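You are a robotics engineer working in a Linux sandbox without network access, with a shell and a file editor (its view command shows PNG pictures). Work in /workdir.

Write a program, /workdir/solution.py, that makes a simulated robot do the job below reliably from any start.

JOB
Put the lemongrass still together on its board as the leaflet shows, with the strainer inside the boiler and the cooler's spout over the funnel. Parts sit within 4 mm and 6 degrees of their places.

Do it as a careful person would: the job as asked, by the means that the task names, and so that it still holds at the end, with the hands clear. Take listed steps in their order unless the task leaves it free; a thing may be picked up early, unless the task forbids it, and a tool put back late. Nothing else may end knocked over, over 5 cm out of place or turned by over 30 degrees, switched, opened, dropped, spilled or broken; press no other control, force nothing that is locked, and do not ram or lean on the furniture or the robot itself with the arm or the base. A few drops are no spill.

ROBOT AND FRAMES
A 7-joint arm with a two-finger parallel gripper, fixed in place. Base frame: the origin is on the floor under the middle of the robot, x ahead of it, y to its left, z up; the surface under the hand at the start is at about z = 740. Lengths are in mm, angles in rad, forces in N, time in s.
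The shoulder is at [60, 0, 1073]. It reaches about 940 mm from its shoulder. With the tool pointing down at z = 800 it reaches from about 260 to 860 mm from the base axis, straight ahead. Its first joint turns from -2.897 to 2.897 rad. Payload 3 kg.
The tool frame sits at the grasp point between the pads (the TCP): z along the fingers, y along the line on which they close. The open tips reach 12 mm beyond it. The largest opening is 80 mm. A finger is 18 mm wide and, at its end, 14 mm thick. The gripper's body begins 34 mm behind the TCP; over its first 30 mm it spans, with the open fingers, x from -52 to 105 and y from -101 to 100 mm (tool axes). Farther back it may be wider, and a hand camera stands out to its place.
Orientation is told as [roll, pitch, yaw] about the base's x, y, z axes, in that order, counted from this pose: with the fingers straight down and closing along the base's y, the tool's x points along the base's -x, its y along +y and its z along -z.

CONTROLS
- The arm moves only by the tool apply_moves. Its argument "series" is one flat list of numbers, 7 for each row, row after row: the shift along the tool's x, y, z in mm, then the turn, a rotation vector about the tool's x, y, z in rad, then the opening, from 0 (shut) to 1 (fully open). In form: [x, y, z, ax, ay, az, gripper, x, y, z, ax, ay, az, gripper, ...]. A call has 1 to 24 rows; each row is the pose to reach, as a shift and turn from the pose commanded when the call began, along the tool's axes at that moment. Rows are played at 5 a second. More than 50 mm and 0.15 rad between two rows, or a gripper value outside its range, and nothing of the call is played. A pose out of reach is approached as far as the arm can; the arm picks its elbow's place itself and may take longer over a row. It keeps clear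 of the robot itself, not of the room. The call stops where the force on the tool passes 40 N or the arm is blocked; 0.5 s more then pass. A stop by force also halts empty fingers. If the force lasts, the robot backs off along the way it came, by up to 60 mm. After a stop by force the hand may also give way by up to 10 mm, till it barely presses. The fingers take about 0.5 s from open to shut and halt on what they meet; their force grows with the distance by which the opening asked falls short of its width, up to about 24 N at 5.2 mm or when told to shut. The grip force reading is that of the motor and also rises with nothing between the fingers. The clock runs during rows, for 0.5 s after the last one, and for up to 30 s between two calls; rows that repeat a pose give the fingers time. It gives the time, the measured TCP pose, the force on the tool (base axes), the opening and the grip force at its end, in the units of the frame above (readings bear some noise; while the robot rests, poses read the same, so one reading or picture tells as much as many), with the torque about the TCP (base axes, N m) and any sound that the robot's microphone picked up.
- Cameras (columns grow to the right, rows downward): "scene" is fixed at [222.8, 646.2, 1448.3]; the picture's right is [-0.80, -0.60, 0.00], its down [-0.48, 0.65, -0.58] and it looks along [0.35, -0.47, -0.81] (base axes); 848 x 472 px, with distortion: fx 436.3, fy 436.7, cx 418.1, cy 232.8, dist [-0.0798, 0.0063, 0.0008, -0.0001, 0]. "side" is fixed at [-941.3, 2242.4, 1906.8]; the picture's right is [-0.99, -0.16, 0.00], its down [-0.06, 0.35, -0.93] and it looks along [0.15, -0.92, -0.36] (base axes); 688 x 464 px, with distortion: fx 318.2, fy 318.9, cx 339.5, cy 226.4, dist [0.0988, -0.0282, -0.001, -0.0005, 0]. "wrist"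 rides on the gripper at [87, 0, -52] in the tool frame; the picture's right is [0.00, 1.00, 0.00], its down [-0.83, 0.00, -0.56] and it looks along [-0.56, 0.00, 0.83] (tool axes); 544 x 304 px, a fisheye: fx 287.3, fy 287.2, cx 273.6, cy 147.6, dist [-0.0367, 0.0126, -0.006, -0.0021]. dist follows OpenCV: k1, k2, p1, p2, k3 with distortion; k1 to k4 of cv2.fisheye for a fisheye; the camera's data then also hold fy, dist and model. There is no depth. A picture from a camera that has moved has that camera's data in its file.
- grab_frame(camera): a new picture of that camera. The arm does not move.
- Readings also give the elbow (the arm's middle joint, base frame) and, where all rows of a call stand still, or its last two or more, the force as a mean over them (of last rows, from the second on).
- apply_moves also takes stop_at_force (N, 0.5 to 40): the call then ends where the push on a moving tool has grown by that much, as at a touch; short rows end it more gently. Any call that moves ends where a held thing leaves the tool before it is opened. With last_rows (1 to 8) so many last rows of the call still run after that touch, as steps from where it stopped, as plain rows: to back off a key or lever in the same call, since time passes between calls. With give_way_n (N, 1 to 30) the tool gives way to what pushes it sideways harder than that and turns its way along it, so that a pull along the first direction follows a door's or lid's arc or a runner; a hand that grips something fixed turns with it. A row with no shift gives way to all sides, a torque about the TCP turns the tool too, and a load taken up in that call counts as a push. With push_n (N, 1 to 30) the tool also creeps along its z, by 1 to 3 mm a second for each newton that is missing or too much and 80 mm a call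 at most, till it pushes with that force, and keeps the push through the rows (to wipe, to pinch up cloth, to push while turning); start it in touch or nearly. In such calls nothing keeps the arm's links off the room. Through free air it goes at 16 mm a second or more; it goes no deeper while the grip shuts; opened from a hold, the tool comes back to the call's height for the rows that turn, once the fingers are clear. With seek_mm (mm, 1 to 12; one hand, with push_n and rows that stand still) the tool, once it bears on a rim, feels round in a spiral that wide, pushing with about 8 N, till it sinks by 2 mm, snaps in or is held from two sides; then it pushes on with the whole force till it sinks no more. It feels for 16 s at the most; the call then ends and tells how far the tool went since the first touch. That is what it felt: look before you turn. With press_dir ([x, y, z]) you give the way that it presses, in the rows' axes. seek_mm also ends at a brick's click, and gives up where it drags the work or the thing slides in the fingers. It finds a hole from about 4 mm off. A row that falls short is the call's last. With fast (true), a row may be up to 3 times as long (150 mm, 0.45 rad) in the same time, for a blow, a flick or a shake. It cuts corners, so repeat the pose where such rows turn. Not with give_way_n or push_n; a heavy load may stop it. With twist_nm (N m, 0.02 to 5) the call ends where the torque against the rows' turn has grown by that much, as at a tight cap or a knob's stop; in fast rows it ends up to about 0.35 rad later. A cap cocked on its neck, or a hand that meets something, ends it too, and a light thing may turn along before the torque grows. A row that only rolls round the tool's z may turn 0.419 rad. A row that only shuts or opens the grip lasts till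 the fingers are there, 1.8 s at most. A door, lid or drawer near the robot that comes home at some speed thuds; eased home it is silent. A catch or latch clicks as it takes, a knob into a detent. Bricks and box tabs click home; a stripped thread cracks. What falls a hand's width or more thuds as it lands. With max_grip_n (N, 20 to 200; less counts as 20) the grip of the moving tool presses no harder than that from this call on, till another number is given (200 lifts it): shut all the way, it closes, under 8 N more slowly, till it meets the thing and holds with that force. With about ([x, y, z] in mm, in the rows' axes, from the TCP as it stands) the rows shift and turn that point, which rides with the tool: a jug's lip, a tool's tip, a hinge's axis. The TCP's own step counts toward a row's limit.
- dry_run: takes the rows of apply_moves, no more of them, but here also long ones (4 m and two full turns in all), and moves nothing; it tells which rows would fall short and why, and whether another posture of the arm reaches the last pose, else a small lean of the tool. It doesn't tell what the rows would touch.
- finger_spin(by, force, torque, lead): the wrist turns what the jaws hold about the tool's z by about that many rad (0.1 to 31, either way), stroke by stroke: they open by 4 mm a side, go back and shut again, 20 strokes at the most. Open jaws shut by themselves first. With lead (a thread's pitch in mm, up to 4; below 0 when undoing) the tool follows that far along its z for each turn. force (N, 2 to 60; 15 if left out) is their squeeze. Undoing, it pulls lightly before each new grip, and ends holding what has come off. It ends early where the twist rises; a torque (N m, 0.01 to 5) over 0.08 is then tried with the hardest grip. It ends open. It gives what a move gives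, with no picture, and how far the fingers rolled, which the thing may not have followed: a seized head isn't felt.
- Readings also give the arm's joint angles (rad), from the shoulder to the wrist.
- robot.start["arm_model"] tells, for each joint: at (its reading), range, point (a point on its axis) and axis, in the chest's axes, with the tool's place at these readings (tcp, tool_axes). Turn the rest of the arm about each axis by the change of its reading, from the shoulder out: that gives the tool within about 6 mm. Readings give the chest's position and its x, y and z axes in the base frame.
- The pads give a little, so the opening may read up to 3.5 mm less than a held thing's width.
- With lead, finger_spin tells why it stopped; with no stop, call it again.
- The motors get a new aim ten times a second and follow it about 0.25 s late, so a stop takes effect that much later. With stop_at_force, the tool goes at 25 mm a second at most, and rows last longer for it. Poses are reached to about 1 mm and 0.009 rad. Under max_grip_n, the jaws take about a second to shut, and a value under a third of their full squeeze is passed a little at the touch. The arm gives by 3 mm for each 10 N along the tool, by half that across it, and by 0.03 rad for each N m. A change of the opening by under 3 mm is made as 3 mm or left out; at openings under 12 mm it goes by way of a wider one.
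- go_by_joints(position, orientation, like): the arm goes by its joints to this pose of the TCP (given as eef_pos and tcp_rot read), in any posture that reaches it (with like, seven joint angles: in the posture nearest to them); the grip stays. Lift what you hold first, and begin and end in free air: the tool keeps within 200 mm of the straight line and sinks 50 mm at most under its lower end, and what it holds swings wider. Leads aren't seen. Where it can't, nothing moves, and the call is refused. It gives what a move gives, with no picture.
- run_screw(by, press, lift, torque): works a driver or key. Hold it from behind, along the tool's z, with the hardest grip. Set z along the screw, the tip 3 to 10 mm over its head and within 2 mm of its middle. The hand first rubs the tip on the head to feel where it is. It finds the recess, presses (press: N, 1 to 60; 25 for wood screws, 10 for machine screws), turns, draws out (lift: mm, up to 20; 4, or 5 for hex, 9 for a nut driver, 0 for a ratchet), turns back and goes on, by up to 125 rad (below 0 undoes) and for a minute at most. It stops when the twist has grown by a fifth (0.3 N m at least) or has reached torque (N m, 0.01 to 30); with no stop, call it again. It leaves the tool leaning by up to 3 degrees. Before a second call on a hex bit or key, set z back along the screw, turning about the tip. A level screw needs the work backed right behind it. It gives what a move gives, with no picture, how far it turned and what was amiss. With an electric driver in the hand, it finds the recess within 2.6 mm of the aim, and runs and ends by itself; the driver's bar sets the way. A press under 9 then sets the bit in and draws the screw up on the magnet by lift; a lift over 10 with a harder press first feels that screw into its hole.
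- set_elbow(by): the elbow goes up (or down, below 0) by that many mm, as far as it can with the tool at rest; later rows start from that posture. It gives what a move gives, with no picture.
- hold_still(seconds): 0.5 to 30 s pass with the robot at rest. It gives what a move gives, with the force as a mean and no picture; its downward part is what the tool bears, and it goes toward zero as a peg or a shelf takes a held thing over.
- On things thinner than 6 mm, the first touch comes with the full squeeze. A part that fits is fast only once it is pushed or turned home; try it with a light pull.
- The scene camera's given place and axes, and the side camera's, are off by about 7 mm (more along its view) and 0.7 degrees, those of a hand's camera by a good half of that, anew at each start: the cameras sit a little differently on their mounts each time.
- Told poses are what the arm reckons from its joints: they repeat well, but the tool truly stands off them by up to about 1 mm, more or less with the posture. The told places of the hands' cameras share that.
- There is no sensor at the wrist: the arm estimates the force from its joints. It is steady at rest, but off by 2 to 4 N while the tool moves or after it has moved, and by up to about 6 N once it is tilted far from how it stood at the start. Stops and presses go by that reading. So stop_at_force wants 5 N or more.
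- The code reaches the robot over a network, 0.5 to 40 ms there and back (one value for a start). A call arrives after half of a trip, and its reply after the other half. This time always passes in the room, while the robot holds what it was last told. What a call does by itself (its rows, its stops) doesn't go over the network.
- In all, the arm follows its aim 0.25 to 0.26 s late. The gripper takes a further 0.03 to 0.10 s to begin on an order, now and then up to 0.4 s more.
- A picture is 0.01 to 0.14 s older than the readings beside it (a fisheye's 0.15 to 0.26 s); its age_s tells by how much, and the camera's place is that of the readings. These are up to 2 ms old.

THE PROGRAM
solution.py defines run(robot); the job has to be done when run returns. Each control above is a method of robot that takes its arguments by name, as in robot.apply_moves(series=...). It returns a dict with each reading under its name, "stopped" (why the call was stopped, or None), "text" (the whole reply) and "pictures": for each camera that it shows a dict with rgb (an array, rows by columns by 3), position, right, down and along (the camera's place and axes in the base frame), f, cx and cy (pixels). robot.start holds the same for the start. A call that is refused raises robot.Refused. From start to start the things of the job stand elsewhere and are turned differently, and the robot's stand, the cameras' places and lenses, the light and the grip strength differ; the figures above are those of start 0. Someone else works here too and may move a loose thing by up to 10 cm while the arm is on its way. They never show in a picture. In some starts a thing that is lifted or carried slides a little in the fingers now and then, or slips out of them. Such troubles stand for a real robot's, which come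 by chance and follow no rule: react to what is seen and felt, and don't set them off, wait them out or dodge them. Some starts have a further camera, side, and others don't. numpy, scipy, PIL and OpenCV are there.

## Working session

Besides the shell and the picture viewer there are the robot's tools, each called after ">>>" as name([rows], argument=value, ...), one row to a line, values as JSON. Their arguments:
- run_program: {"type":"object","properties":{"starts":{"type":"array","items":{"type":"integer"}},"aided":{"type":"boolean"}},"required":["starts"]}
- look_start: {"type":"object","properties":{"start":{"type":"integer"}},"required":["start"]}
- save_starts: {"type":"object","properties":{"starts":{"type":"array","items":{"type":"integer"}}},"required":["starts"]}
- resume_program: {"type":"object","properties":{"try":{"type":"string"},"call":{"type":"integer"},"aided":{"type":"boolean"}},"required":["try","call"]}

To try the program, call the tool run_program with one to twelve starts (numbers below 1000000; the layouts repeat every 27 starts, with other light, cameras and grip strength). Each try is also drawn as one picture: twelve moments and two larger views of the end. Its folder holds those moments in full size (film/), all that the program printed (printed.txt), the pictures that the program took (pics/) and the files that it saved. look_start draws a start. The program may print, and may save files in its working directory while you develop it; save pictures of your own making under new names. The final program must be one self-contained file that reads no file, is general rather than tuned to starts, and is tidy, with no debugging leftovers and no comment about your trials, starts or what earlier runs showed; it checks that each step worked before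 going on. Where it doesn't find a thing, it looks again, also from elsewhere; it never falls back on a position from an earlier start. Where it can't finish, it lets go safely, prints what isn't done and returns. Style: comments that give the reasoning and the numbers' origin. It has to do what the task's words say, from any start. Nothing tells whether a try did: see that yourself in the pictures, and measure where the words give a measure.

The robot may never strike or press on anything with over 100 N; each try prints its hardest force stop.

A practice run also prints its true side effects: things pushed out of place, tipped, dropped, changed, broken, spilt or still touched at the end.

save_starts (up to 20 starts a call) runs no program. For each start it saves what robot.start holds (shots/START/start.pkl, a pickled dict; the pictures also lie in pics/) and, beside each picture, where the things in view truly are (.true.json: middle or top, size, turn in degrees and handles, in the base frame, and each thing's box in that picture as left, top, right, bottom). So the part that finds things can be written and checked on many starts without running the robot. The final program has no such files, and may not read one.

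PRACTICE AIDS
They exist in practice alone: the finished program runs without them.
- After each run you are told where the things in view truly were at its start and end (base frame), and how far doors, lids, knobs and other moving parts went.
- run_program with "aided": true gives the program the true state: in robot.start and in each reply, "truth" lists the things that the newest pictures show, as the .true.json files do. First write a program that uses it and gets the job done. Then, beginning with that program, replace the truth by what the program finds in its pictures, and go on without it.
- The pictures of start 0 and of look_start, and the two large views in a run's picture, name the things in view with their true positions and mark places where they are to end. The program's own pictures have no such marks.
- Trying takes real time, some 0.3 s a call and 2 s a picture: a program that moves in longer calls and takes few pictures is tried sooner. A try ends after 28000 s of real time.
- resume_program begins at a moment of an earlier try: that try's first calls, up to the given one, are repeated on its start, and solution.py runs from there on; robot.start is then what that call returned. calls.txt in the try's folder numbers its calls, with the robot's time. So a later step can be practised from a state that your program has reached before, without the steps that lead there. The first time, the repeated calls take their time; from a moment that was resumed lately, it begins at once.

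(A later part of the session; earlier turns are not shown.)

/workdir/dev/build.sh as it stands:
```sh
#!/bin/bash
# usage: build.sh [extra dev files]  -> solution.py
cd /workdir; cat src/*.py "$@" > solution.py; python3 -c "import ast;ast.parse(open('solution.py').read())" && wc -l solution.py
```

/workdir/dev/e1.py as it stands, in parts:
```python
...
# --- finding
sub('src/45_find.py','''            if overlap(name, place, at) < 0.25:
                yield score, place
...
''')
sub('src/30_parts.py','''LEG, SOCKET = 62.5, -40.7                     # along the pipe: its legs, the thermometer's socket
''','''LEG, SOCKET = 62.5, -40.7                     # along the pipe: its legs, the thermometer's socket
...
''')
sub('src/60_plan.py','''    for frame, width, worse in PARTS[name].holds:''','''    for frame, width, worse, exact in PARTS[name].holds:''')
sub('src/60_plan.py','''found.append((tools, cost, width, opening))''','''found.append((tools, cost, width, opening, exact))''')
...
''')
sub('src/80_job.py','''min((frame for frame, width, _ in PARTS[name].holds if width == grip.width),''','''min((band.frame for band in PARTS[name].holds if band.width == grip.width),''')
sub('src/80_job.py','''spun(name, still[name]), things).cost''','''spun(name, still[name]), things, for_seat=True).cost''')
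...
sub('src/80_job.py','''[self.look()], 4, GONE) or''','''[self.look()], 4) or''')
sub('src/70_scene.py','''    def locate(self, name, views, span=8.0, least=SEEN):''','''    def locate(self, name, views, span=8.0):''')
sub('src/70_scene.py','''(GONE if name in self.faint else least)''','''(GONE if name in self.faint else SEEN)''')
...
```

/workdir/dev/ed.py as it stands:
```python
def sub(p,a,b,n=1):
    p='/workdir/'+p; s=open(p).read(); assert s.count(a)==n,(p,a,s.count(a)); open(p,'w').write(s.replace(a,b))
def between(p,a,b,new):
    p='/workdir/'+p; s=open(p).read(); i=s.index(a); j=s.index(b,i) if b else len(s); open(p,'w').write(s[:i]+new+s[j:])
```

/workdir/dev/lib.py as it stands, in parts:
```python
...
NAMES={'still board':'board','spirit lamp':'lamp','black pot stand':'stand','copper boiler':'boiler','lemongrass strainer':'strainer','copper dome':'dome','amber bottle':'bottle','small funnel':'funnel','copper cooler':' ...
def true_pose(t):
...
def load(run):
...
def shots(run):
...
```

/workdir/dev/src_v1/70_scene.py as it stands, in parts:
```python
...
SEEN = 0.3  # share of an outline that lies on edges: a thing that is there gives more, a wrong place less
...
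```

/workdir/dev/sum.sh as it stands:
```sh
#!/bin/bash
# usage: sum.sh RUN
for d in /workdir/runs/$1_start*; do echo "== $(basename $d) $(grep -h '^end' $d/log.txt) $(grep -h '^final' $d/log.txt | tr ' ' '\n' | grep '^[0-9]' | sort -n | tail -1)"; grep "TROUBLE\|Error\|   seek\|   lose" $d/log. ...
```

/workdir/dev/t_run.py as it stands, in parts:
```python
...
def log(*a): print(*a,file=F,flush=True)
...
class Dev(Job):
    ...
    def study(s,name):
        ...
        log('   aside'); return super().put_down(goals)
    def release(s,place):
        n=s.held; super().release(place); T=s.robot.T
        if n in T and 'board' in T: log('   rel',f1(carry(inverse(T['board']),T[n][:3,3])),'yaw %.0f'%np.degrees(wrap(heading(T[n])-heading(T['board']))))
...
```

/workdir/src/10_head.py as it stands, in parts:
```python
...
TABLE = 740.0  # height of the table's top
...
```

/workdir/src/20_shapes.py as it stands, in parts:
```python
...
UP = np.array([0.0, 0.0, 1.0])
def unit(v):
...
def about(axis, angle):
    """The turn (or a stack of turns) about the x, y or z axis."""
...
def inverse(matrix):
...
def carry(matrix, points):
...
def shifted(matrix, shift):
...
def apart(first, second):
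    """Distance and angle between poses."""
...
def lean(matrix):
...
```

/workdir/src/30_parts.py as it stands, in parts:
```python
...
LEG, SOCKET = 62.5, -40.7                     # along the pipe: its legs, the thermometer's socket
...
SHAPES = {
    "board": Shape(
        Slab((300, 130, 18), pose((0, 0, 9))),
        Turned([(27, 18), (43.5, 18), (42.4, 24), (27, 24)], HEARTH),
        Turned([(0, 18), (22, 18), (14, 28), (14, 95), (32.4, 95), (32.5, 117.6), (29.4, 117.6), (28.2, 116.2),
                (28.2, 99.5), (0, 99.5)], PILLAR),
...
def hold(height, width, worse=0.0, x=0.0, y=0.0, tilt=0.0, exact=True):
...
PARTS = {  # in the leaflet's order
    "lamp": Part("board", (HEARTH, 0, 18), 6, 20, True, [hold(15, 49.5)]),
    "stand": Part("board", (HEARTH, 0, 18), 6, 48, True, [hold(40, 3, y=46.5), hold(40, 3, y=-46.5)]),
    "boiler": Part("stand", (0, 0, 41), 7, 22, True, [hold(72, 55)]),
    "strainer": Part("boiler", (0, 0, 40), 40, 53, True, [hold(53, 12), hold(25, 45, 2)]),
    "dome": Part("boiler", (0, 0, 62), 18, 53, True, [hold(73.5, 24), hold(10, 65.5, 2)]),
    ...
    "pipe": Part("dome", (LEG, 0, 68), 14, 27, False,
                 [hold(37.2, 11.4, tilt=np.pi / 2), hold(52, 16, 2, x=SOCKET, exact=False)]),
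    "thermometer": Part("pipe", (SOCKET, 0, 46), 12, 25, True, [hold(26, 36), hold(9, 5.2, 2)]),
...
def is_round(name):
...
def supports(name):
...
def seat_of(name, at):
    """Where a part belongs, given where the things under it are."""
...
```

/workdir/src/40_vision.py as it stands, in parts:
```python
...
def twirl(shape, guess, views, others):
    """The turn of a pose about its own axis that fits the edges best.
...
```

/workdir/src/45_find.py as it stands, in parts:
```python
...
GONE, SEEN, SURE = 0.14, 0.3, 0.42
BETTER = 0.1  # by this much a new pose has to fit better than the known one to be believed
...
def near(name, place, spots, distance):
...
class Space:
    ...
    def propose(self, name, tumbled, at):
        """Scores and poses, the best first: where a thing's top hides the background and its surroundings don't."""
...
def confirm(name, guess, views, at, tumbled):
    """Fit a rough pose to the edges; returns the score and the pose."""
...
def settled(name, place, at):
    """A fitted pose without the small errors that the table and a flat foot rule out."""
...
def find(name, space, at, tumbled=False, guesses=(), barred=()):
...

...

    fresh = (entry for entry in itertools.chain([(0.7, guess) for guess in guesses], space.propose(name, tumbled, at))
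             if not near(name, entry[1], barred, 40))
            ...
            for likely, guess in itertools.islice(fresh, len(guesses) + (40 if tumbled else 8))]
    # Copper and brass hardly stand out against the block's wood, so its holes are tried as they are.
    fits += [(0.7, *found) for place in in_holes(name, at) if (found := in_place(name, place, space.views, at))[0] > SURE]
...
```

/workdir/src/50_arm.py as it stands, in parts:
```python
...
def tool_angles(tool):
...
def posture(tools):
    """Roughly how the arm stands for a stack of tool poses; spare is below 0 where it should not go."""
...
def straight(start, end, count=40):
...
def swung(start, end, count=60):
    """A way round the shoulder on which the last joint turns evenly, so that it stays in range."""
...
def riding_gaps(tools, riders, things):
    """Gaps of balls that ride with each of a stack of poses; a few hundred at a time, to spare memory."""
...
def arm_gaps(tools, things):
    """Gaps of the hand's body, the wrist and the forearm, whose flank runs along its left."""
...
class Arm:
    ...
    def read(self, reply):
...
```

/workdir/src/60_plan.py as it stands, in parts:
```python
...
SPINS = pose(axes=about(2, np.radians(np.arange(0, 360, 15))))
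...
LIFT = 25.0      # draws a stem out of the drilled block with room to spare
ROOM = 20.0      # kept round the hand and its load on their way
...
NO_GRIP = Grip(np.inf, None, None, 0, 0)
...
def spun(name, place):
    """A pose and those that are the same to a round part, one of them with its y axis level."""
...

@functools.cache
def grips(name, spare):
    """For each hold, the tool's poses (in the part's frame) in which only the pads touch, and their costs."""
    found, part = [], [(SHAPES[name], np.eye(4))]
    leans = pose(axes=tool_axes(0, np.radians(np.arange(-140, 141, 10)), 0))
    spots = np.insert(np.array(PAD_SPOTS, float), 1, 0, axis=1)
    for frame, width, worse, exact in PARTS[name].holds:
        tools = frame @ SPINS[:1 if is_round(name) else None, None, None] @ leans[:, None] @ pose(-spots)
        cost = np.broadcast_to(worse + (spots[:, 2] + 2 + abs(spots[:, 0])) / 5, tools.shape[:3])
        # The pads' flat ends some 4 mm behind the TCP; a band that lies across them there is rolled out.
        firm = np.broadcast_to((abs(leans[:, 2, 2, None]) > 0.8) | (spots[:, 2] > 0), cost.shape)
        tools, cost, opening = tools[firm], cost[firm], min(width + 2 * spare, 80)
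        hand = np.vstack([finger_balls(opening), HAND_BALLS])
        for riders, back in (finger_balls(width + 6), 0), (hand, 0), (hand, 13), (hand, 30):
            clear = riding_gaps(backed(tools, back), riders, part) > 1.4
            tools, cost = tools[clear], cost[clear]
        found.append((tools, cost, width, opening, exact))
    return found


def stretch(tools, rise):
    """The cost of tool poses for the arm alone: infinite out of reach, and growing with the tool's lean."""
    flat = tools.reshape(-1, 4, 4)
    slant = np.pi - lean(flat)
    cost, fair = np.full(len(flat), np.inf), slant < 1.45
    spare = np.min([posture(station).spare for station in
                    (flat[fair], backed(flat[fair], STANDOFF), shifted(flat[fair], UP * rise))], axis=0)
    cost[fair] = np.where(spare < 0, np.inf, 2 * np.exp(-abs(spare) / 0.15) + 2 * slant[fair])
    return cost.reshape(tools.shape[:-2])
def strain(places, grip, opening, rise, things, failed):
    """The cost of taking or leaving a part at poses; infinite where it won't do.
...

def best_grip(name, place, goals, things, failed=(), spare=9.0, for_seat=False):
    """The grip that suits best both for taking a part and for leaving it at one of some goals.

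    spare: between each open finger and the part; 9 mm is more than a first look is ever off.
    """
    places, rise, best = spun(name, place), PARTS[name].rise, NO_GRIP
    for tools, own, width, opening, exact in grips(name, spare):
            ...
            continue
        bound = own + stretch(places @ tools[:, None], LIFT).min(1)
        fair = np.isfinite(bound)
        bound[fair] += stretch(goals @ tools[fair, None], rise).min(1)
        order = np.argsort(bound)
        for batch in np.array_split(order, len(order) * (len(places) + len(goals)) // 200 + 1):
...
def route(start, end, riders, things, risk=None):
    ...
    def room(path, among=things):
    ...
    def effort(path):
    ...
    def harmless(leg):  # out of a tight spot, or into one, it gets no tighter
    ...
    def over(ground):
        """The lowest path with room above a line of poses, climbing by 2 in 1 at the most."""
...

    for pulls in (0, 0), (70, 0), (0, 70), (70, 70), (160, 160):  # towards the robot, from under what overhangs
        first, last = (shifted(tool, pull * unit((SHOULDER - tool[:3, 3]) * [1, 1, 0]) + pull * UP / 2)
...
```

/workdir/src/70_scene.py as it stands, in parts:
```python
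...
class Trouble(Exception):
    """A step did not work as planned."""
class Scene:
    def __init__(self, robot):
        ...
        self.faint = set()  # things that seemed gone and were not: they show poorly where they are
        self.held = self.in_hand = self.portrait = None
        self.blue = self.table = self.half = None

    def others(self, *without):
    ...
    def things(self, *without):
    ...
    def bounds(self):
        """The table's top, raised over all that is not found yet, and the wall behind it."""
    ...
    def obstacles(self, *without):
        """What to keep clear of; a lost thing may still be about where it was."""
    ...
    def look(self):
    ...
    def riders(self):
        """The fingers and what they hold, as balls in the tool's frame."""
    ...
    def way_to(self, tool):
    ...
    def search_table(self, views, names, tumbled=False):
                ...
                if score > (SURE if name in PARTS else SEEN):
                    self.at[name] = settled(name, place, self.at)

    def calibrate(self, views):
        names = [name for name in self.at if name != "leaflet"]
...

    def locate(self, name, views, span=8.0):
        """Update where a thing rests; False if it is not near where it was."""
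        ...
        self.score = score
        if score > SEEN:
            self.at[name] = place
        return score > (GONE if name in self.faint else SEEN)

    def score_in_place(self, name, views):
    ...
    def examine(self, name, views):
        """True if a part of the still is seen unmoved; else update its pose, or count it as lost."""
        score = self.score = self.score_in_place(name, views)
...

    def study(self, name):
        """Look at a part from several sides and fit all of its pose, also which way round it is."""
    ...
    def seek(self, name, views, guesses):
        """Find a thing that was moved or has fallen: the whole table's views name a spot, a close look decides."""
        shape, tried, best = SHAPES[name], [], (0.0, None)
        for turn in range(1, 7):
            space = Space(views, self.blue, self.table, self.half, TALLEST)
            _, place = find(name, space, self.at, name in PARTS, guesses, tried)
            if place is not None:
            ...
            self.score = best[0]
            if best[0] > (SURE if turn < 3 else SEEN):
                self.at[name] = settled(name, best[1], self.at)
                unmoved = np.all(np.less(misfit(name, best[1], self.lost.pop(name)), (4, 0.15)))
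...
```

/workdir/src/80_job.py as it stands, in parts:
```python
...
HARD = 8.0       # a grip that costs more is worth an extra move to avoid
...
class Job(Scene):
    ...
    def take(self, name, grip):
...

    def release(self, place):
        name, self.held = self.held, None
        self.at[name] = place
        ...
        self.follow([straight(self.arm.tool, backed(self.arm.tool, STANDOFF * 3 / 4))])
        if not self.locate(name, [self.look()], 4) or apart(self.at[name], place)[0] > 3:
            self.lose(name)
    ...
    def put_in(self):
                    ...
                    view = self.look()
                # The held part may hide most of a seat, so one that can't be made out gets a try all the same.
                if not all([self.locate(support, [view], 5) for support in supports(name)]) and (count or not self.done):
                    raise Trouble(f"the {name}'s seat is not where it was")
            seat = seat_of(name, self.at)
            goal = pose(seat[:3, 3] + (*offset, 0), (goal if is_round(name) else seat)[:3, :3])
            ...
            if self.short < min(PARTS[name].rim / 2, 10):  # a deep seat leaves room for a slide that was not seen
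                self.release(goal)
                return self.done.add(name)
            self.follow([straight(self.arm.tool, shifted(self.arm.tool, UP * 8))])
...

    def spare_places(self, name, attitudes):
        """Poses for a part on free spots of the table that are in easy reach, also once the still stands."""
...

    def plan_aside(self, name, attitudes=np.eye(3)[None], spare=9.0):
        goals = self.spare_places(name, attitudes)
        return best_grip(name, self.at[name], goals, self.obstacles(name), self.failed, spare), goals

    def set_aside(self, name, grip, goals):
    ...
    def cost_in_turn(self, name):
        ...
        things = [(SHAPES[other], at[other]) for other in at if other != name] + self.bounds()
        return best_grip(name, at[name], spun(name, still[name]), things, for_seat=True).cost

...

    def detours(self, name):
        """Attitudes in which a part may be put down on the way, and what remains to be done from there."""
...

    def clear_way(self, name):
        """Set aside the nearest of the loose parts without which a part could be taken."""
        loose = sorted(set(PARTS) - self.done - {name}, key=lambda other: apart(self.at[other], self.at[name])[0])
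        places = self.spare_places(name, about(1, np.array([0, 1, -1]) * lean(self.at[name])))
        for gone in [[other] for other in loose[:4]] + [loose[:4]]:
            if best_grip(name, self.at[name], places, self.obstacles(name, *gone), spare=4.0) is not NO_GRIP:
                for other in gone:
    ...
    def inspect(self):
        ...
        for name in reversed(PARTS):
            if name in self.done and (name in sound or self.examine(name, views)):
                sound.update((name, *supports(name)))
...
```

```bash
cd /workdir/dev; cat > e.py <<'EOF'
from ed import *
between('src/70_scene.py','''        """True if a part of the still is seen unmoved''','''    def study''','''        """Update the pose of a part of the still, or count it as lost; True if it is seen in its place."""
        score, place = self.score_in_place(name, views), self.at[name]
        better, moved = confirm(name, place, views, self.others(name), True)
        if better > max(score + 1.5 * BETTER, SURE):  # it cannot have sunk into its seat
            score, self.at[name] = better, shifted(moved, UP * max(place[2, 3] - moved[2, 3], 0))
        self.score = score
        if score < (GONE if name in self.faint else SEEN):
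            self.lose(name)
        elif name == "cooler" and score > SEEN:
            self.at[name] = twirl(SHAPES[name], self.at[name], views, self.things(name))
        return score > SEEN

''')
sub('src/80_job.py','''            if name in self.done and (name in sound or self.examine(name, views)):''','''            if name in self.done and (name in sound or self.examine(name, views) and self.seated(name)):''')
sub('src/70_scene.py','''        self.at[name] = settled(name, place, self.at)

    def lose''','''        if name == "cooler":
            place = twirl(SHAPES[name], place, views, self.things(name))
        self.at[name] = settled(name, place, self.at)

    def lose''')
sub('src/70_scene.py','''    def locate(self, name, views, span=8.0):''','''    def locate(self, name, views, span=8.0, least=SEEN):''')
sub('src/70_scene.py','''        if score > SEEN:
            self.at[name] = place
        return score > (GONE if name in self.faint else SEEN)''','''        seen = score > (GONE if name in self.faint else least)
        if seen:
            self.at[name] = place
        return seen''')
between('src/80_job.py','''                # The held part may hide most of a seat''','''                    raise Trouble(f"the {name}'s seat''','''                # The held part may hide most of a seat, so one that can't be made out gets a try all the same.
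                seen = [self.locate(support, [view], 5, GONE if self.done else SEEN) for support in supports(name)]
                if not any(seen) and (count or not self.done):
''')
between('src/60_plan.py','''    for pulls in (0, 0)''',None,'''    @functools.cache
    def way_out(which, pull):
        """The leg from an end of the way to the roomiest pose beside it, from under what overhangs."""
        tool = (start, end)[which]
        shifts = np.vstack([SPINS[::2, :3, 0] + rise * UP for rise in (0, 0.5)]) * pull
        legs = [leg for beside in shifted(tool, shifts) if harmless(leg := straight(tool, beside, 12))] if pull else []
        return max(legs, default=tool[None], key=lambda leg: 20 * min(posture(leg).spare[-1], 0.5)
                   + room(shifted(leg[-1], np.outer((0, 40, 80, 120), UP))).min())

    for pulls in (0, 0), (60, 0), (0, 60), (60, 60), (150, 0), (0, 150), (150, 150):
        first, last = way_out(0, pulls[0]), way_out(1, pulls[1])
        distance, angle = apart(first[-1], last[-1])
        middle = swung(first[-1], last[-1], int(distance / 15 + angle / 0.12) + 4)
        if risk:
            middle[1:-1, 2, 3] = TABLE + ROOM - (middle[1:-1, 2, :3] @ riders[:, :3].T).min(1)
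        side = np.outer(np.sin(np.linspace(0, np.pi, len(middle))), unit(np.cross(UP, (last[-1] - first[-1])[:3, 3])))
        ways = []
        for bulge in (0, 60, -60, 130, -130, 210, -210):
            path = over(shifted(middle, bulge * side)) if abs(bulge) <= distance and (risk or not ways) else None
            if path is not None:
                up, down = straight(first[-1], path[0], 15), straight(last[-1], path[-1], 15)
                if harmless(up) and harmless(down):
                    ways.append([first, up, path, down[::-1], last[::-1]])
        if ways:
            legs = min(ways, key=lambda legs: effort(np.vstack(legs)))
            return [leg for leg in legs if max(apart(leg, leg[0])[0].max(), 50 * apart(leg[0], leg[-1])[1]) > 0.5]
    return None
''')
EOF
python3 e.py; cd ..; grep -v "      call\|unwind\|   hand\|locate\|examine" runs/025_start20/log.txt | cut -c1-135 | sed -n '/^pipe call/,$p' | head -30
```

```text
pipe call 243 t 468.8 cost 2.1 lean 10 pitch 10 width 11
TROUBLE 258 the arm stopped short (stopped in row 6: the held thing left the tool; the  (465.7 475.3 864.5)
   seek 294 pipe 0.44 mid (498.7 483.8 748.1) true (500.0 484.0 747.0) tilt 89/90
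   study 305 pipe 0.60 mid (498.9 484.2 747.5) true (500.0 484.0 747.0) tilt 89/90
pipe call 305 t 624.8 cost 9.5 lean 2 pitch 90 width 11
   aside
   lower 0.1
   lose 328 pipe mid (135.9 692.3 747.5) true (137.0 692.0 747.0) tilt 89/90
TROUBLE 328 the pipe did not stay where it was put (136.4 697.1 834.5)
   seek 372 pipe 0.50 mid (136.3 691.3 747.7) true (137.0 692.0 747.0) tilt 89/90
   study 385 pipe 0.62 mid (136.3 691.8 748.0) true (137.0 692.0 747.0) tilt 88/90
pipe call 385 t 817.2 cost 5.1 lean 2 pitch 90 width 11
   lose 393 pipe mid (136.1 691.8 748.0) true (185.0 709.0 747.0) tilt 88/90
TROUBLE 395 the pipe could not be taken: things are not where they were (137.6 696.3 836.7)
   seek 432 pipe 0.52 mid (184.4 708.2 747.7) true (185.0 709.0 747.0) tilt 90/90
   study 443 pipe 0.50 mid (184.2 709.0 747.2) true (185.0 709.0 747.0) tilt 90/90
pipe call 443 t 970.0 cost 5.3 lean 1 pitch 90 width 11
   aside
   lower -0.2
   lose 466 pipe mid (153.6 710.0 747.2) true (155.0 710.0 747.0) tilt 90/90
TROUBLE 466 the pipe did not stay where it was put (156.2 718.0 834.3)
   seek 502 pipe 0.49 mid (153.6 709.6 748.1) true (155.0 710.0 747.0) tilt 89/90
   study 513 pipe 0.54 mid (153.7 710.0 747.9) true (155.0 710.0 747.0) tilt 88/90
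pipe call 513 t 1132.8 cost 5.2 lean 2 pitch 90 width 11
   aside
   lower 0.3
   lose 535 pipe mid (153.6 710.0 747.9) true (155.0 710.0 747.0) tilt 88/90
TROUBLE 535 the pipe did not stay where it was put (155.7 714.3 836.6)
   seek 571 pipe 0.52 mid (154.4 709.3 747.7) true (155.0 710.0 747.0) tilt 89/90
   study 582 pipe 0.55 mid (154.1 709.8 747.5) true (155.0 710.0 747.0) tilt 89/90
```

```bash
cd /workdir/dev; cat >> lib.py <<'EOF'
class Fake:
    def __init__(s,v): s.start={'eef_pos':v.tool[:3,3],'tcp_rot':tool_angles(v.tool),'width':80,'joint angles':np.zeros(7),'contact_force':np.zeros(3),'stopped':None}
def job_at(v):
    j=Job(Fake(v)); s=v.s; j.at=dict(s['at']); j.done=set(s.get('done',())); j.table,j.half,j.blue,j.mount=s['table'],s['half'],s['blue'],s['mount']
    if 'done' not in s:
        for n in PARTS:
            if n in j.at and j.seated(n): j.done.add(n)
    return j
EOF
cat > t_lp.py <<'EOF'
from lib import *
V=shots('025_start20')
for n0 in (305,385):
    v=[v for v in V if v.n>n0][0]; j=job_at(v); p=j.at['pipe']; th=j.obstacles('pipe'); print(sorted(j.done)[:2],p[:3,3].round(),p[2,:3].round(2))
    goals=j.spare_places('pipe',np.eye(3)[None])
    for spare in (9.,4.):
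      for tools,own,width,opening,exact in grips('pipe',spare):
        a=strain(p[None],tools[:,None],opening,LIFT,th,[]).min(1); ok=np.isfinite(a)
        b=strain(goals,tools[ok][:,None],opening,27,th,[]).min(1) if ok.any() else np.array([])
        print(n0,spare,width,len(tools),'take',ok.sum(),'pitches',sorted(set(np.degrees(np.pi-lean(tools[ok])).round().astype(int).tolist())),'both',np.isfinite(b).sum())
EOF
python3 t_lp.py
```

```text
['boiler', 'bottle'] [492. 456. 747.] [-0.02 -1.    0.02]
305 9.0 11.4 3128 take 12 pitches [90] both 0
305 9.0 16 1490 take 1 pitches [80] both 0
305 4.0 11.4 3128 take 12 pitches [90] both 0
305 4.0 16 1436 take 1 pitches [80] both 0
['boiler', 'bottle'] [139. 663. 747.] [-0.02 -1.    0.03]
385 9.0 11.4 3128 take 27 pitches [90] both 0
385 9.0 16 1490 take 2 pitches [80] both 1
385 4.0 11.4 3128 take 29 pitches [90] both 0
385 4.0 16 1436 take 2 pitches [80] both 1
```

```bash
cd /workdir/dev; cat > t_lp.py <<'EOF'
from lib import *
V=shots('025_start20')
for z in (52,54,55.5,57):
  PARTS['pipe'].holds[1]=hold(z,16,2,x=SOCKET,exact=False); grips.cache_clear()
  for n0 in (305,385,443):
    v=[v for v in V if v.n>n0][0]; j=job_at(v); p=j.at['pipe']; th=j.obstacles('pipe')
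    goals=j.spare_places('pipe',np.eye(3)[None])
    tools,own,width,opening,exact=grips('pipe',9.)[1]
    a=strain(p[None],tools[:,None],opening,LIFT,th,[]).min(1); ok=np.isfinite(a)
    B=strain(goals,tools[ok][:,None],opening,27,th,[]); b=B.min(1) if ok.any() else np.array([])
    print(z,n0,'sock h %.1f'%(carry(p,(SOCKET,0,z))[2]-TABLE),'take',ok.sum(),[(int(np.degrees(np.pi-lean(t)).round()),'%.1f %.1f %.1f'%(o,x,y),int(np.isfinite(r).sum())) for t,o,x,y,r in zip(tools[ok],own[ok],a[ok],b,B)][:6])
EOF
python3 t_lp.py
```

```text
52 305 sock h 8.8 take 1 [(80, '4.8 3.1 inf', 0)]
52 385 sock h 9.6 take 2 [(80, '4.8 1.9 inf', 0), (80, '4.8 2.5 4.7', 10)]
52 443 sock h 8.1 take 2 [(80, '4.8 3.8 inf', 0), (80, '4.8 3.8 4.7', 10)]
54 305 sock h 8.9 take 1 [(80, '4.8 3.0 inf', 0)]
54 385 sock h 9.6 take 8 [(110, '4.8 3.3 inf', 0), (100, '4.8 1.7 inf', 0), (90, '4.8 1.1 inf', 0), (80, '4.8 1.9 inf', 0), (80, '4.8 2.4 4.3', 10), (90, '4.8 1.8 inf', 0)]
54 443 sock h 8.1 take 8 [(110, '4.8 3.3 inf', 0), (100, '4.8 2.1 inf', 0), (90, '4.8 1.5 inf', 0), (80, '4.8 4.0 inf', 0), (80, '4.8 4.0 4.3', 10), (90, '4.8 2.3 inf', 0)]
55.5 305 sock h 8.9 take 1 [(80, '4.8 2.9 inf', 0)]
55.5 385 sock h 9.7 take 8 [(110, '4.8 3.3 inf', 0), (100, '4.8 1.7 inf', 0), (90, '4.8 1.1 inf', 0), (80, '4.8 1.9 inf', 0), (80, '4.8 2.4 4.1', 10), (90, '4.8 1.8 inf', 0)]
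55.5 443 sock h 8.1 take 8 [(110, '4.8 3.3 inf', 0), (100, '4.8 2.1 inf', 0), (90, '4.8 1.5 inf', 0), (80, '4.8 4.1 inf', 0), (80, '4.8 4.1 4.1', 10), (90, '4.8 2.3 inf', 0)]
57 305 sock h 8.9 take 4 [(80, '3.7 3.5 inf', 0), (80, '4.0 2.8 inf', 0), (80, '4.8 2.8 inf', 0), (70, '4.0 3.9 inf', 0)]
57 385 sock h 9.7 take 22 [(110, '4.8 3.2 inf', 0), (100, '3.7 2.6 inf', 0), (100, '4.0 2.0 inf', 0), (100, '4.8 1.7 inf', 0), (90, '3.3 2.4 inf', 0), (90, '3.7 1.5 inf', 0)]
57 443 sock h 8.1 take 16 [(110, '4.8 3.3 inf', 0), (100, '4.0 2.4 inf', 0), (100, '4.8 2.1 inf', 0), (90, '3.7 2.1 inf', 0), (90, '4.0 1.5 inf', 0), (90, '4.8 1.5 inf', 0)]
```

```bash
cd /workdir/dev; cat > e.py <<'EOF'
from ed import *
sub('src/30_parts.py','hold(52, 16, 2, x=SOCKET','hold(56.5, 16, 2, x=SOCKET')
sub('src/60_plan.py','''def best_grip(name, place, goals, things, failed=(), spare=9.0, for_seat=False):
    """The grip that suits best both for taking a part and for leaving it at one of some goals.
''','''def best_grip(name, places, goals, things, failed=(), spare=9.0, for_seat=False):
    """The grip that suits best both for taking a part at one of some poses and for leaving it at one of some goals.
''')
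sub('src/60_plan.py','places, rise, best = spun(name, place), PARTS[name].rise, NO_GRIP','rise, best = PARTS[name].rise, NO_GRIP')
sub('src/60_plan.py','''        bound = own + stretch(places @ tools[:, None], LIFT).min(1)
        fair = np.isfinite(bound)
        bound[fair] += stretch(goals @ tools[fair, None], rise).min(1)
''','''        bound = own + np.min([stretch(place @ tools, LIFT) for place in places], axis=0)
        fair = np.isfinite(bound)
        bound[fair] += np.min([stretch(goal @ tools[fair], rise) for goal in goals], axis=0)
''')
sub('src/80_job.py','''        return best_grip(name, self.at[name], goals, self.obstacles(name), self.failed, spare), goals
''','''        return self.plan(name, goals), goals
''')
sub('src/80_job.py','''    def plan_aside(self, name, attitudes=np.eye(3)[None], spare=9.0):
        goals = self.spare_places(name, attitudes)
''','''    def plan(self, name, goals, spare=9.0, without=(), for_seat=False):
        places = spun(name, self.at[name])
        return best_grip(name, places, goals, self.obstacles(name, *without), self.failed, spare, for_seat)

    def plan_aside(self, name):
        goals = self.spare_places(name)
''')
sub('src/80_job.py','def spare_places(self, name, attitudes):','def spare_places(self, name, attitudes=np.eye(3)[None]):')
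sub('src/80_job.py','best_grip(name, at[name], spun(name, still[name])','best_grip(name, spun(name, at[name]), spun(name, still[name])')
between('src/80_job.py','    def detours(self, name):','    def clear_way','''    def as_it_lies(self, name):
        """Poses on free spots with the lean that a part has now."""
        tilt = lean(self.at[name])
        return self.spare_places(name, about(1, np.array([tilt, -tilt])) if is_round(name) else self.at[name][None, :3, :3])

    def detours(self, name):
        """Sets of poses in which a part may be put down on the way, and the cost of what then remains to be done."""
        tilt, standing = lean(self.at[name]), self.spare_places(name)
        yield standing, 3 if tilt > 0.1 else 1 + 2 * self.moves[name]
        if tilt > 0.1:  # it may be easier to stand it up from another spot, or turned another way
            after = best_grip(name, self.as_it_lies(name), standing, self.obstacles(name), self.failed)
            if after is not NO_GRIP:
                yield after.place[None], after.cost + 4
        if tilt > 2:  # the hand cannot turn it over in one go
            yield self.spare_places(name, about(1, np.radians([90, -90]))), 7

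    def install(self, name):
        """Put a part in, or take a step towards that: stand it up, or clear the way to it."""
        if not is_round(name) or lean(self.at[name]) > 0.01:
            self.study(name)
        for spare in (9.0, 4.0):
            grip = self.plan(name, spun(name, seat_of(name, self.at)), spare, for_seat=True)
            cost, places = grip.cost, None
            for spots, rest in self.detours(name) if cost > HARD else ():
                aside = self.plan(name, spots, spare) if rest < cost else NO_GRIP
                if aside.cost + rest < cost:
                    grip, cost, places = aside, aside.cost + rest, spots
            if grip is not NO_GRIP:
                self.take(name, grip)
                return self.put_in() if places is None else self.put_down(places)
        self.clear_way(name)

''')
sub('src/80_job.py','''        places = self.spare_places(name, about(1, np.array([0, 1, -1]) * lean(self.at[name])))
''','''        places = np.vstack([self.spare_places(name), self.as_it_lies(name)])
''')
sub('src/80_job.py','''best_grip(name, self.at[name], places, self.obstacles(name, *gone), spare=4.0) is not''','''self.plan(name, places, 4.0, gone) is not''')
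sub('src/80_job.py','''    def release(self, place):
''','''    def release(self, place, least=GONE):
        """Let go and look whether the part has stayed; one on the table is looked at again before it is taken."""
''')
sub('src/80_job.py','self.locate(name, [self.look()], 4) or','self.locate(name, [self.look()], 4, least) or')
sub('src/80_job.py','''                self.release(goal)
                return self.done.add(name)''','''                self.release(goal, SEEN)
                return self.done.add(name)''')
sub('dev/t_run.py','''    def release(s,place):
        n=s.held; super().release(place)''','''    def release(s,place,*a):
        n=s.held; super().release(place,*a)''')
EOF
python3 e.py; cat > t_lp.py <<'EOF'
from lib import *
import time
V=shots('025_start20')
for n0 in (305,385,443):
    v=[v for v in V if v.n>n0][0]; j=job_at(v); t=time.time()
    print(n0,[('%.1f+%.1f'%(j.plan('pipe',s).cost,r)) for s,r in j.detours('pipe')],'%.0fs'%(time.time()-t))
V=shots('025_start9')
v=[v for v in V if v.n>375 and v.s['held']][0]; j=job_at(v); j.held='bottle'; j.in_hand=v.s['in_hand']; j.at['bottle']=v.tool@j.in_hand; goals=j.spare_places('bottle'); j.at.pop('bottle'); j.arm.width=v.s['width']
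c=strain(goals,inverse(j.in_hand),57,20,j.obstacles(),[]); t=time.time()
legs=j.way_to(shifted(goals[c.argmin()],UP*20)@inverse(j.in_hand)); print([l[[0,-1],:3,3].round().tolist() for l in legs],time.time()-t)
EOF
python3 t_lp.py
```

```text
305 ['inf+3.0', '8.6+14.4'] 17s
385 ['10.8+3.0', '5.2+14.2'] 12s
443 ['12.1+3.0', '5.3+15.0'] 11sTraceback (most recent call last):
  File "/workdir/dev/t_lp.py", line 10, in <module>
    legs=j.way_to(shifted(goals[c.argmin()],UP*20)@inverse(j.in_hand)); print([l[[0,-1],:3,3].round().tolist() for l in legs],time.time()-t)
  File "/workdir/src/70_scene.py", line 69, in way_to
    raise Trouble("there is no clear way for the arm")
lib.Trouble: there is no clear way for the arm
```

```bash
cd /workdir/dev; cat > t_lp.py <<'EOF'
from lib import *
import time
V=shots('025_start9')
v=[v for v in V if v.n>385 and v.s['held']][0]; j=job_at(v); j.held='bottle'; j.in_hand=v.s['in_hand']; j.at['bottle']=v.tool@j.in_hand; goals=j.spare_places('bottle'); j.at.pop('bottle'); j.arm.width=v.s['width']
c=strain(goals,inverse(j.in_hand),57,20,j.obstacles(),[]); t=time.time()
end=shifted(goals[c.argmin()],UP*20)@inverse(j.in_hand); print(v.n,c.min(),end[:3,3].round(),np.degrees(tool_angles(end)).round(),posture(end[None]).spare,v.tool[:3,3].round(),np.degrees(tool_angles(v.tool)).round())
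for nm,T in (('start',v.tool),('end',end)):
  P=shifted(T,np.outer([0,30,60,100,150],UP)); print(nm,'spare',posture(P).spare.round(2))
  for n,p in list(j.at.items()):
    th=[(SHAPES[n],p)]; a,r=arm_gaps(P,th),riding_gaps(P,j.riders(),th)
    if min(a.min(),r.min())<30: print('  ',n,a.round(),r.round())
  print('  flat',arm_gaps(P,j.bounds()).round(),riding_gaps(P,j.riders(),j.bounds()).round())
print(posture(swung(v.tool,end,20)).spare.round(2),posture(swung(v.tool,end,20)).roll.round(2))
print(len(j.at),sorted(set(SHAPES)-set(j.at)))
EOF
python3 t_lp.py
```

```text
389 inf [253. 497. 780.] [-179.  -80.  179.] [-0.26381762] [660. 137. 796.] [  0. -22. 152.]
start spare [0.95 0.96 0.97 0.99 1.  ]
   board [40. 40. 40. 40. 40.] [16. 40. 40. 40. 40.]
   stand [40. 40. 40. 40. 40.] [ 4. 13. 37. 40. 40.]
   boiler [16. 34. 40. 40. 40.] [ 6. -5.  4. 25. 40.]
   strainer [33. 34. 40. 40. 40.] [40. 32. 27. 25. 40.]
   dome [24. 16. 25. 40. 40.] [40. 39. 19. 10. 32.]
  flat [40. 40. 40. 40. 40.] [25. 40. 40. 40. 40.]
end spare [-0.26 -0.22 -0.18 -0.11 -0.03]
  flat [-87. -57. -27.  13.  40.] [20. 40. 40. 40. 40.]
[ 0.95  0.75  0.36 -0.03 -0.32 -0.31  0.02  0.5   0.68  0.48 -0.05  0.59
  1.01  0.99  0.46  0.03 -0.16 -0.32 -0.35 -0.26] [-2.5  -2.13 -1.82 -1.46 -0.81  0.23  0.78  1.03  1.2   1.4   1.93 -2.86
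 -2.44 -2.38 -2.46 -2.72 -3.22 -3.77  2.23  2.14]
12 ['bottle']
```

```bash
cd /workdir/dev; sed -i "s/goals=j.spare_places('bottle')/goals=j.as_it_lies('bottle')/" t_lp.py; sed -i '/^for nm,T/,$d' t_lp.py; cat >> t_lp.py <<'EOF'
legs=j.way_to(end); print([l[[0,-1],:3,3].round().tolist() for l in legs],time.time()-t)
EOF
python3 t_lp.py; ./build.sh dev/t_run.py
```

```text
389 0.9990240565379758 [359. 482. 790.] [   0.  -22. -165.] [0.91409771] [660. 137. 796.] [  0. -22. 152.]
[[[660.0, 137.0, 796.0], [712.0, 167.0, 826.0]], [[712.0, 167.0, 826.0], [359.0, 482.0, 794.0]], [[359.0, 482.0, 794.0], [359.0, 482.0, 790.0]]] 1.5327391624450684
1844 solution.py
```

```bash
cd /workdir/dev; cat > e.py <<'EOF'
from ed import *
sub('src/70_scene.py','''        self.held = self.in_hand = self.portrait = None
''','''        self.tried = collections.defaultdict(list)  # spots where a thing was sought and not clearly found
        self.held = self.in_hand = self.portrait = None
''')
sub('src/70_scene.py','shape, tried, best = SHAPES[name], [], (0.0, None)','shape, tried, best = SHAPES[name], self.tried[name], (0.0, None)')
sub('src/70_scene.py','''name in PARTS, guesses, tried)''','''name in PARTS, guesses if turn == 1 else (), tried)''')
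sub('src/70_scene.py','''            if best[0] > (SURE if turn < 3 else SEEN):
''','''            if best[0] > SURE:
                tried.clear()
            if best[0] > (SURE if turn < 3 else SEEN):
''')
between('src/45_find.py','''    fresh = (entry for entry in''','''    # Copper and brass''','''    proposed = (entry for entry in space.propose(name, tumbled, at) if not near(name, entry[1], barred, 40))
    fits = [(likely, *confirm(name, guess, space.views, at, tumbled))
            for likely, guess in [*((0.7, guess) for guess in guesses), *itertools.islice(proposed, 40 if tumbled else 8)]]
''')
EOF
python3 e.py; ./build.sh dev/t_run.py
```

```text
1846 solution.py
```

>>> run_program(starts=[9,20,25,18], aided=true)

```text
start 9: the program ran to its end; ended at 797 s after 392 calls; force stops 0; side effects: none; picture: runs/026_start9/film.png
truly, at the start (base frame, mm): still board middle [496.0, 194.0, 799.0], turned 149.0 degrees; spirit lamp middle [301.0, 302.0, 758.0], turned -83.0 degrees; black pot stand middle [136.0, 532.0, 764.0], turned -9.0 degrees; copper boiler middle [353.0, 473.0, 780.0], turned -47.0 degrees; lemongrass strainer middle [204.0, 337.0, 771.0], turned -30.0 degrees; copper dome middle [565.0, 360.0, 781.0], turned -40.0 degrees; amber bottle middle [610.0, 5.0, 769.0], turned -14.0 degrees; small funnel middle [558.0, -56.0, 758.0], turned 170.0 degrees; copper cooler middle [659.0, -98.0, 791.0], turned -121.0 degrees; copper pipe middle [673.0, 255.0, 769.0], turned -18.0 degrees; thermometer middle [820.0, 22.0, 760.0], turned -49.0 degrees
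truly, at the end (base frame, mm): still board middle [496.0, 194.0, 799.0], turned 149.0 degrees; black pot stand middle [568.0, 151.0, 782.0], turned -9.0 degrees; copper boiler middle [567.0, 151.0, 839.0], turned -48.0 degrees; copper dome middle [568.0, 151.0, 902.0], turned -30.0 degrees; amber bottle middle [401.0, 251.0, 787.0], turned 93.0 degrees; small funnel middle [401.0, 250.0, 819.0], turned 161.0 degrees; copper cooler middle [442.0, 227.0, 891.0], turned 149.0 degrees; copper pipe middle [515.0, 183.0, 958.0], turned 149.0 degrees; thermometer middle [550.0, 161.0, 991.0], turned -49.0 degrees; leaflet middle [832.0, 403.0, 873.0], turned -51.0 degrees; drilled block middle [820.0, 75.0, 748.0], turned -49.0 degrees
10 1

start 20: the program ran to its end; ended at 907 s after 482 calls; force stops 0; side effects: none; picture: runs/026_start20/film.png
truly, at the start (base frame, mm): still board middle [341.0, 431.0, 799.0], turned -51.0 degrees; spirit lamp middle [339.0, 774.0, 758.0], turned 67.0 degrees; black pot stand middle [9.0, 590.0, 764.0], turned 33.0 degrees; copper boiler middle [195.0, 645.0, 780.0], turned 21.0 degrees; lemongrass strainer middle [62.0, 747.0, 771.0], turned 81.0 degrees; copper dome middle [188.0, 838.0, 781.0], turned 37.0 degrees; amber bottle middle [202.0, 383.0, 769.0], turned -163.0 degrees; small funnel middle [343.0, 225.0, 758.0], turned 32.0 degrees; copper cooler middle [477.0, 178.0, 791.0], turned 174.0 degrees; copper pipe middle [499.0, 477.0, 769.0], turned -11.0 degrees; thermometer middle [700.0, 344.0, 756.0], turned -87.0 degrees; leaflet middle [615.0, 626.0, 873.0], turned -41.0 degrees
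truly, at the end (base frame, mm): still board middle [341.0, 431.0, 799.0], turned -51.0 degrees; spirit lamp middle [288.0, 496.0, 776.0], turned 30.0 degrees; black pot stand middle [288.0, 496.0, 782.0], turned 27.0 degrees; copper boiler middle [287.0, 495.0, 839.0], turned 15.0 degrees; lemongrass strainer middle [288.0, 496.0, 870.0], turned 70.0 degrees; copper dome middle [288.0, 496.0, 902.0], turned 31.0 degrees; amber bottle middle [412.0, 343.0, 787.0], turned -38.0 degrees; small funnel middle [412.0, 343.0, 819.0], turned -55.0 degrees; copper cooler middle [380.0, 380.0, 891.0], turned -52.0 degrees; copper pipe middle [327.0, 447.0, 958.0], turned -51.0 degrees; thermometer middle [301.0, 478.0, 991.0], turned -93.0 degrees; leaflet middle [615.0, 626.0, 873.0], turned -41.0 degrees
10 2

start 25: the program ran to its end; ended at 524 s after 289 calls; force stops 0; side effects: none; picture: runs/026_start25/film.png
truly, at the start (base frame, mm): still board middle [570.0, 220.0, 799.0], turned -41.0 degrees; spirit lamp middle [456.0, 128.0, 758.0], turned -64.0 degrees; black pot stand middle [238.0, 476.0, 764.0], turned -32.0 degrees; copper boiler middle [378.0, 378.0, 780.0], turned 60.0 degrees; lemongrass strainer middle [390.0, 643.0, 771.0], turned -7.0 degrees; copper dome middle [488.0, 558.0, 781.0], turned -23.0 degrees; amber bottle middle [544.0, 37.0, 769.0], turned -37.0 degrees; small funnel middle [721.0, 323.0, 758.0], turned -21.0 degrees; copper cooler middle [813.0, -133.0, 791.0], turned 0.0 degrees; copper pipe middle [892.0, 107.0, 773.0], turned -14.0 degrees; thermometer middle [627.0, -49.0, 756.0], turned -166.0 degrees
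truly, at the end (base frame, mm): still board middle [570.0, 220.0, 799.0], turned -41.0 degrees; spirit lamp middle [506.0, 276.0, 776.0], turned -75.0 degrees; black pot stand middle [506.0, 277.0, 782.0], turned -29.0 degrees; copper boiler middle [506.0, 279.0, 839.0], turned 65.0 degrees; lemongrass strainer middle [505.0, 280.0, 870.0], turned 0.0 degrees; copper dome middle [506.0, 278.0, 902.0], turned -19.0 degrees; amber bottle middle [655.0, 147.0, 787.0], turned -32.0 degrees; small funnel middle [655.0, 148.0, 819.0], turned 89.0 degrees; copper cooler middle [618.0, 178.0, 891.0], turned -41.0 degrees; copper pipe middle [553.0, 236.0, 958.0], turned -42.0 degrees; thermometer middle [522.0, 264.0, 991.0], turned -162.0 degrees; leaflet middle [873.0, 394.0, 873.0], turned -46.0 degrees
10 0

start 18: the program ran to its end; ended at 766 s after 384 calls; force stops 0; side effects: none; picture: runs/026_start18/film.png
truly, at the start (base frame, mm): still board middle [626.0, 397.0, 799.0], turned 133.0 degrees; spirit lamp middle [180.0, 596.0, 758.0], turned -70.0 degrees; black pot stand middle [303.0, 449.0, 764.0], turned -93.0 degrees; copper boiler middle [438.0, 327.0, 780.0], turned 89.0 degrees; lemongrass strainer middle [395.0, 544.0, 771.0], turned 166.0 degrees; copper dome middle [464.0, 719.0, 781.0], turned 103.0 degrees; amber bottle middle [579.0, 181.0, 769.0], turned 132.0 degrees; small funnel middle [531.0, 244.0, 758.0], turned -26.0 degrees; copper cooler middle [744.0, -60.0, 791.0], turned -164.0 degrees; copper pipe middle [830.0, -23.0, 769.0], turned 129.0 degrees; thermometer middle [655.0, 171.0, 756.0], turned 39.0 degrees
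truly, at the end (base frame, mm): still board middle [626.0, 397.0, 799.0], turned 133.0 degrees; black pot stand middle [685.0, 335.0, 782.0], turned -139.0 degrees; copper boiler middle [685.0, 335.0, 839.0], turned 87.0 degrees; lemongrass strainer middle [684.0, 335.0, 870.0], turned 165.0 degrees; copper dome middle [684.0, 335.0, 902.0], turned 102.0 degrees; amber bottle middle [549.0, 478.0, 787.0], turned -6.0 degrees; small funnel middle [549.0, 479.0, 819.0], turned 63.0 degrees; copper cooler middle [582.0, 443.0, 891.0], turned 134.0 degrees; copper pipe middle [641.0, 381.0, 958.0], turned 133.0 degrees; thermometer middle [669.0, 350.0, 991.0], turned 37.0 degrees; leaflet middle [835.0, 501.0, 873.0], turned -37.0 degrees
10 2
```

```bash
cd /workdir/dev; cat > t_abs.py <<'EOF'
from lib import *
import collections
NOM={'lamp':(-85,0),'stand':(-85,0),'boiler':(-85,0),'strainer':(-85,0),'dome':(-85,0),'bottle':(112,0),'funnel':(112,0),'cooler':(40,0),'pipe':(-22.5,0),'thermometer':(-22.5+SOCKET,0)}
R=collections.defaultdict(list); Tl=collections.defaultdict(list)
for pat in sys.argv[1:]:
  for d in sorted(glob.glob(f'/workdir/runs/{pat}*')):
    if not os.path.exists(d+'/shots.pkl') or 'end 10' not in open(d+'/log.txt').read(): continue
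    S=pickle.load(open(d+'/shots.pkl','rb')); T={}
    for s in S:
        for t in s['truth'] or []:
            if t['name'] in NAMES: T[NAMES[t['name']]]=t
    B=true_pose(T['board'])
    for n,p in NOM.items():
        e=carry(inverse(B),true_pose(T[n])[:3,3])[:2]-p; R[n].append((*e,os.path.basename(d))); Tl[n].append(T[n]['tilt'])
for n,r in R.items():
    a=np.array([x[:2] for x in r]); d=np.linalg.norm(a,axis=1); print('%-11s'%n,len(a),'mean',a.mean(0).round(1),'rms %.1f'%np.sqrt((d**2).mean()),'top',np.sort(d)[-4:].round(1),r[d.argmax()][2],'tilt',sorted(Tl[n])[-3:])
EOF
python3 t_abs.py 022 023 025 026; ./sum.sh 026; head -c 1500 ../start0/pics/000_scene.true.json
```

```text
lamp        20 mean [-0.  -0.2] rms 1.0 top [1.2 1.5 1.6 1.7] 025_start26 tilt [0, 0, 0]
stand       20 mean [0.2 0.2] rms 1.0 top [1.2 1.3 1.5 1.6] 022_start12 tilt [0, 0, 0]
boiler      20 mean [0.3 0.3] rms 2.0 top [2.4 2.4 2.7 3.2] 026_start25 tilt [0, 0, 0]
strainer    20 mean [-0.1  0.6] rms 2.2 top [3.  3.4 3.5 4.3] 026_start25 tilt [0, 0, 0]
dome        20 mean [0.3 0.5] rms 1.9 top [2.4 2.4 2.7 3.3] 022_start12 tilt [0, 0, 0]
bottle      20 mean [0.4 0.4] rms 1.3 top [1.5 1.6 2.  2. ] 025_start18 tilt [0, 0, 0]
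funnel      20 mean [0.4 0.3] rms 1.5 top [2.  2.  2.3 2.5] 023_start17 tilt [0, 0, 0]
cooler      20 mean [-0.3  0.2] rms 0.9 top [1.3 1.4 1.5 1.6] 025_start15 tilt [0, 0, 0]
pipe        20 mean [0.6 1.1] rms 3.7 top [ 2.   2.5  2.5 15.3] 023_start15 tilt [0, 0, 10]
thermometer 20 mean [ -4.2 -26.6] rms 122.7 top [  2.8   3.2   3.3 548.5] 023_start15 tilt [0, 0, 180]
== 026_start18 end 10 t 765.6 cpu 84 1.6
   lose 44 lamp err (-37.3 -47.6 0.4) tilt 0/0
TROUBLE 46 the lamp could not be taken: things are not where they were (179.4 595.3 843.2)
   seek 70 lamp 0.76 err (-0.8 -0.7 0.0) tilt 0/0
   lose 305 thermometer mid (671.5 353.5 991.1) true (670.0 352.0 991.0) tilt 0/9
TROUBLE 305 the thermometer did not stay where it was put (667.3 348.8 1079.4)
   seek 337 thermometer 0.83 mid (669.4 351.5 991.1) true (670.0 352.0 991.0) tilt 8/9
== 026_start20 end 10 t 906.6 cpu 102 1.4
TROUBLE 275 the cooler does not go in (367.2 396.1 942.8)
   lose 344 cooler mid (379.8 381.7 891.7) true (362.0 418.0 898.0) tilt 0/8
TROUBLE 344 the cooler did not stay where it was put (366.0 398.7 998.3)
   seek 384 cooler 0.72 mid (376.1 373.4 892.1) true (362.0 418.0 898.0) tilt 8/8
== 026_start25 end 10 t 523.9 cpu 51 2.0
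== 026_start9 end 10 t 797.2 cpu 84 1.2
TROUBLE 161  7: the held thing left the tool; the  (652.8 73.2 859.8)
   seek 196 bottle 0.68 mid (606.8 20.0 759.6) true (607.0 20.0 759.0) tilt 90/90head: cannot open '../start0/pics/000_scene.true.json' for reading: No such file or directory
```

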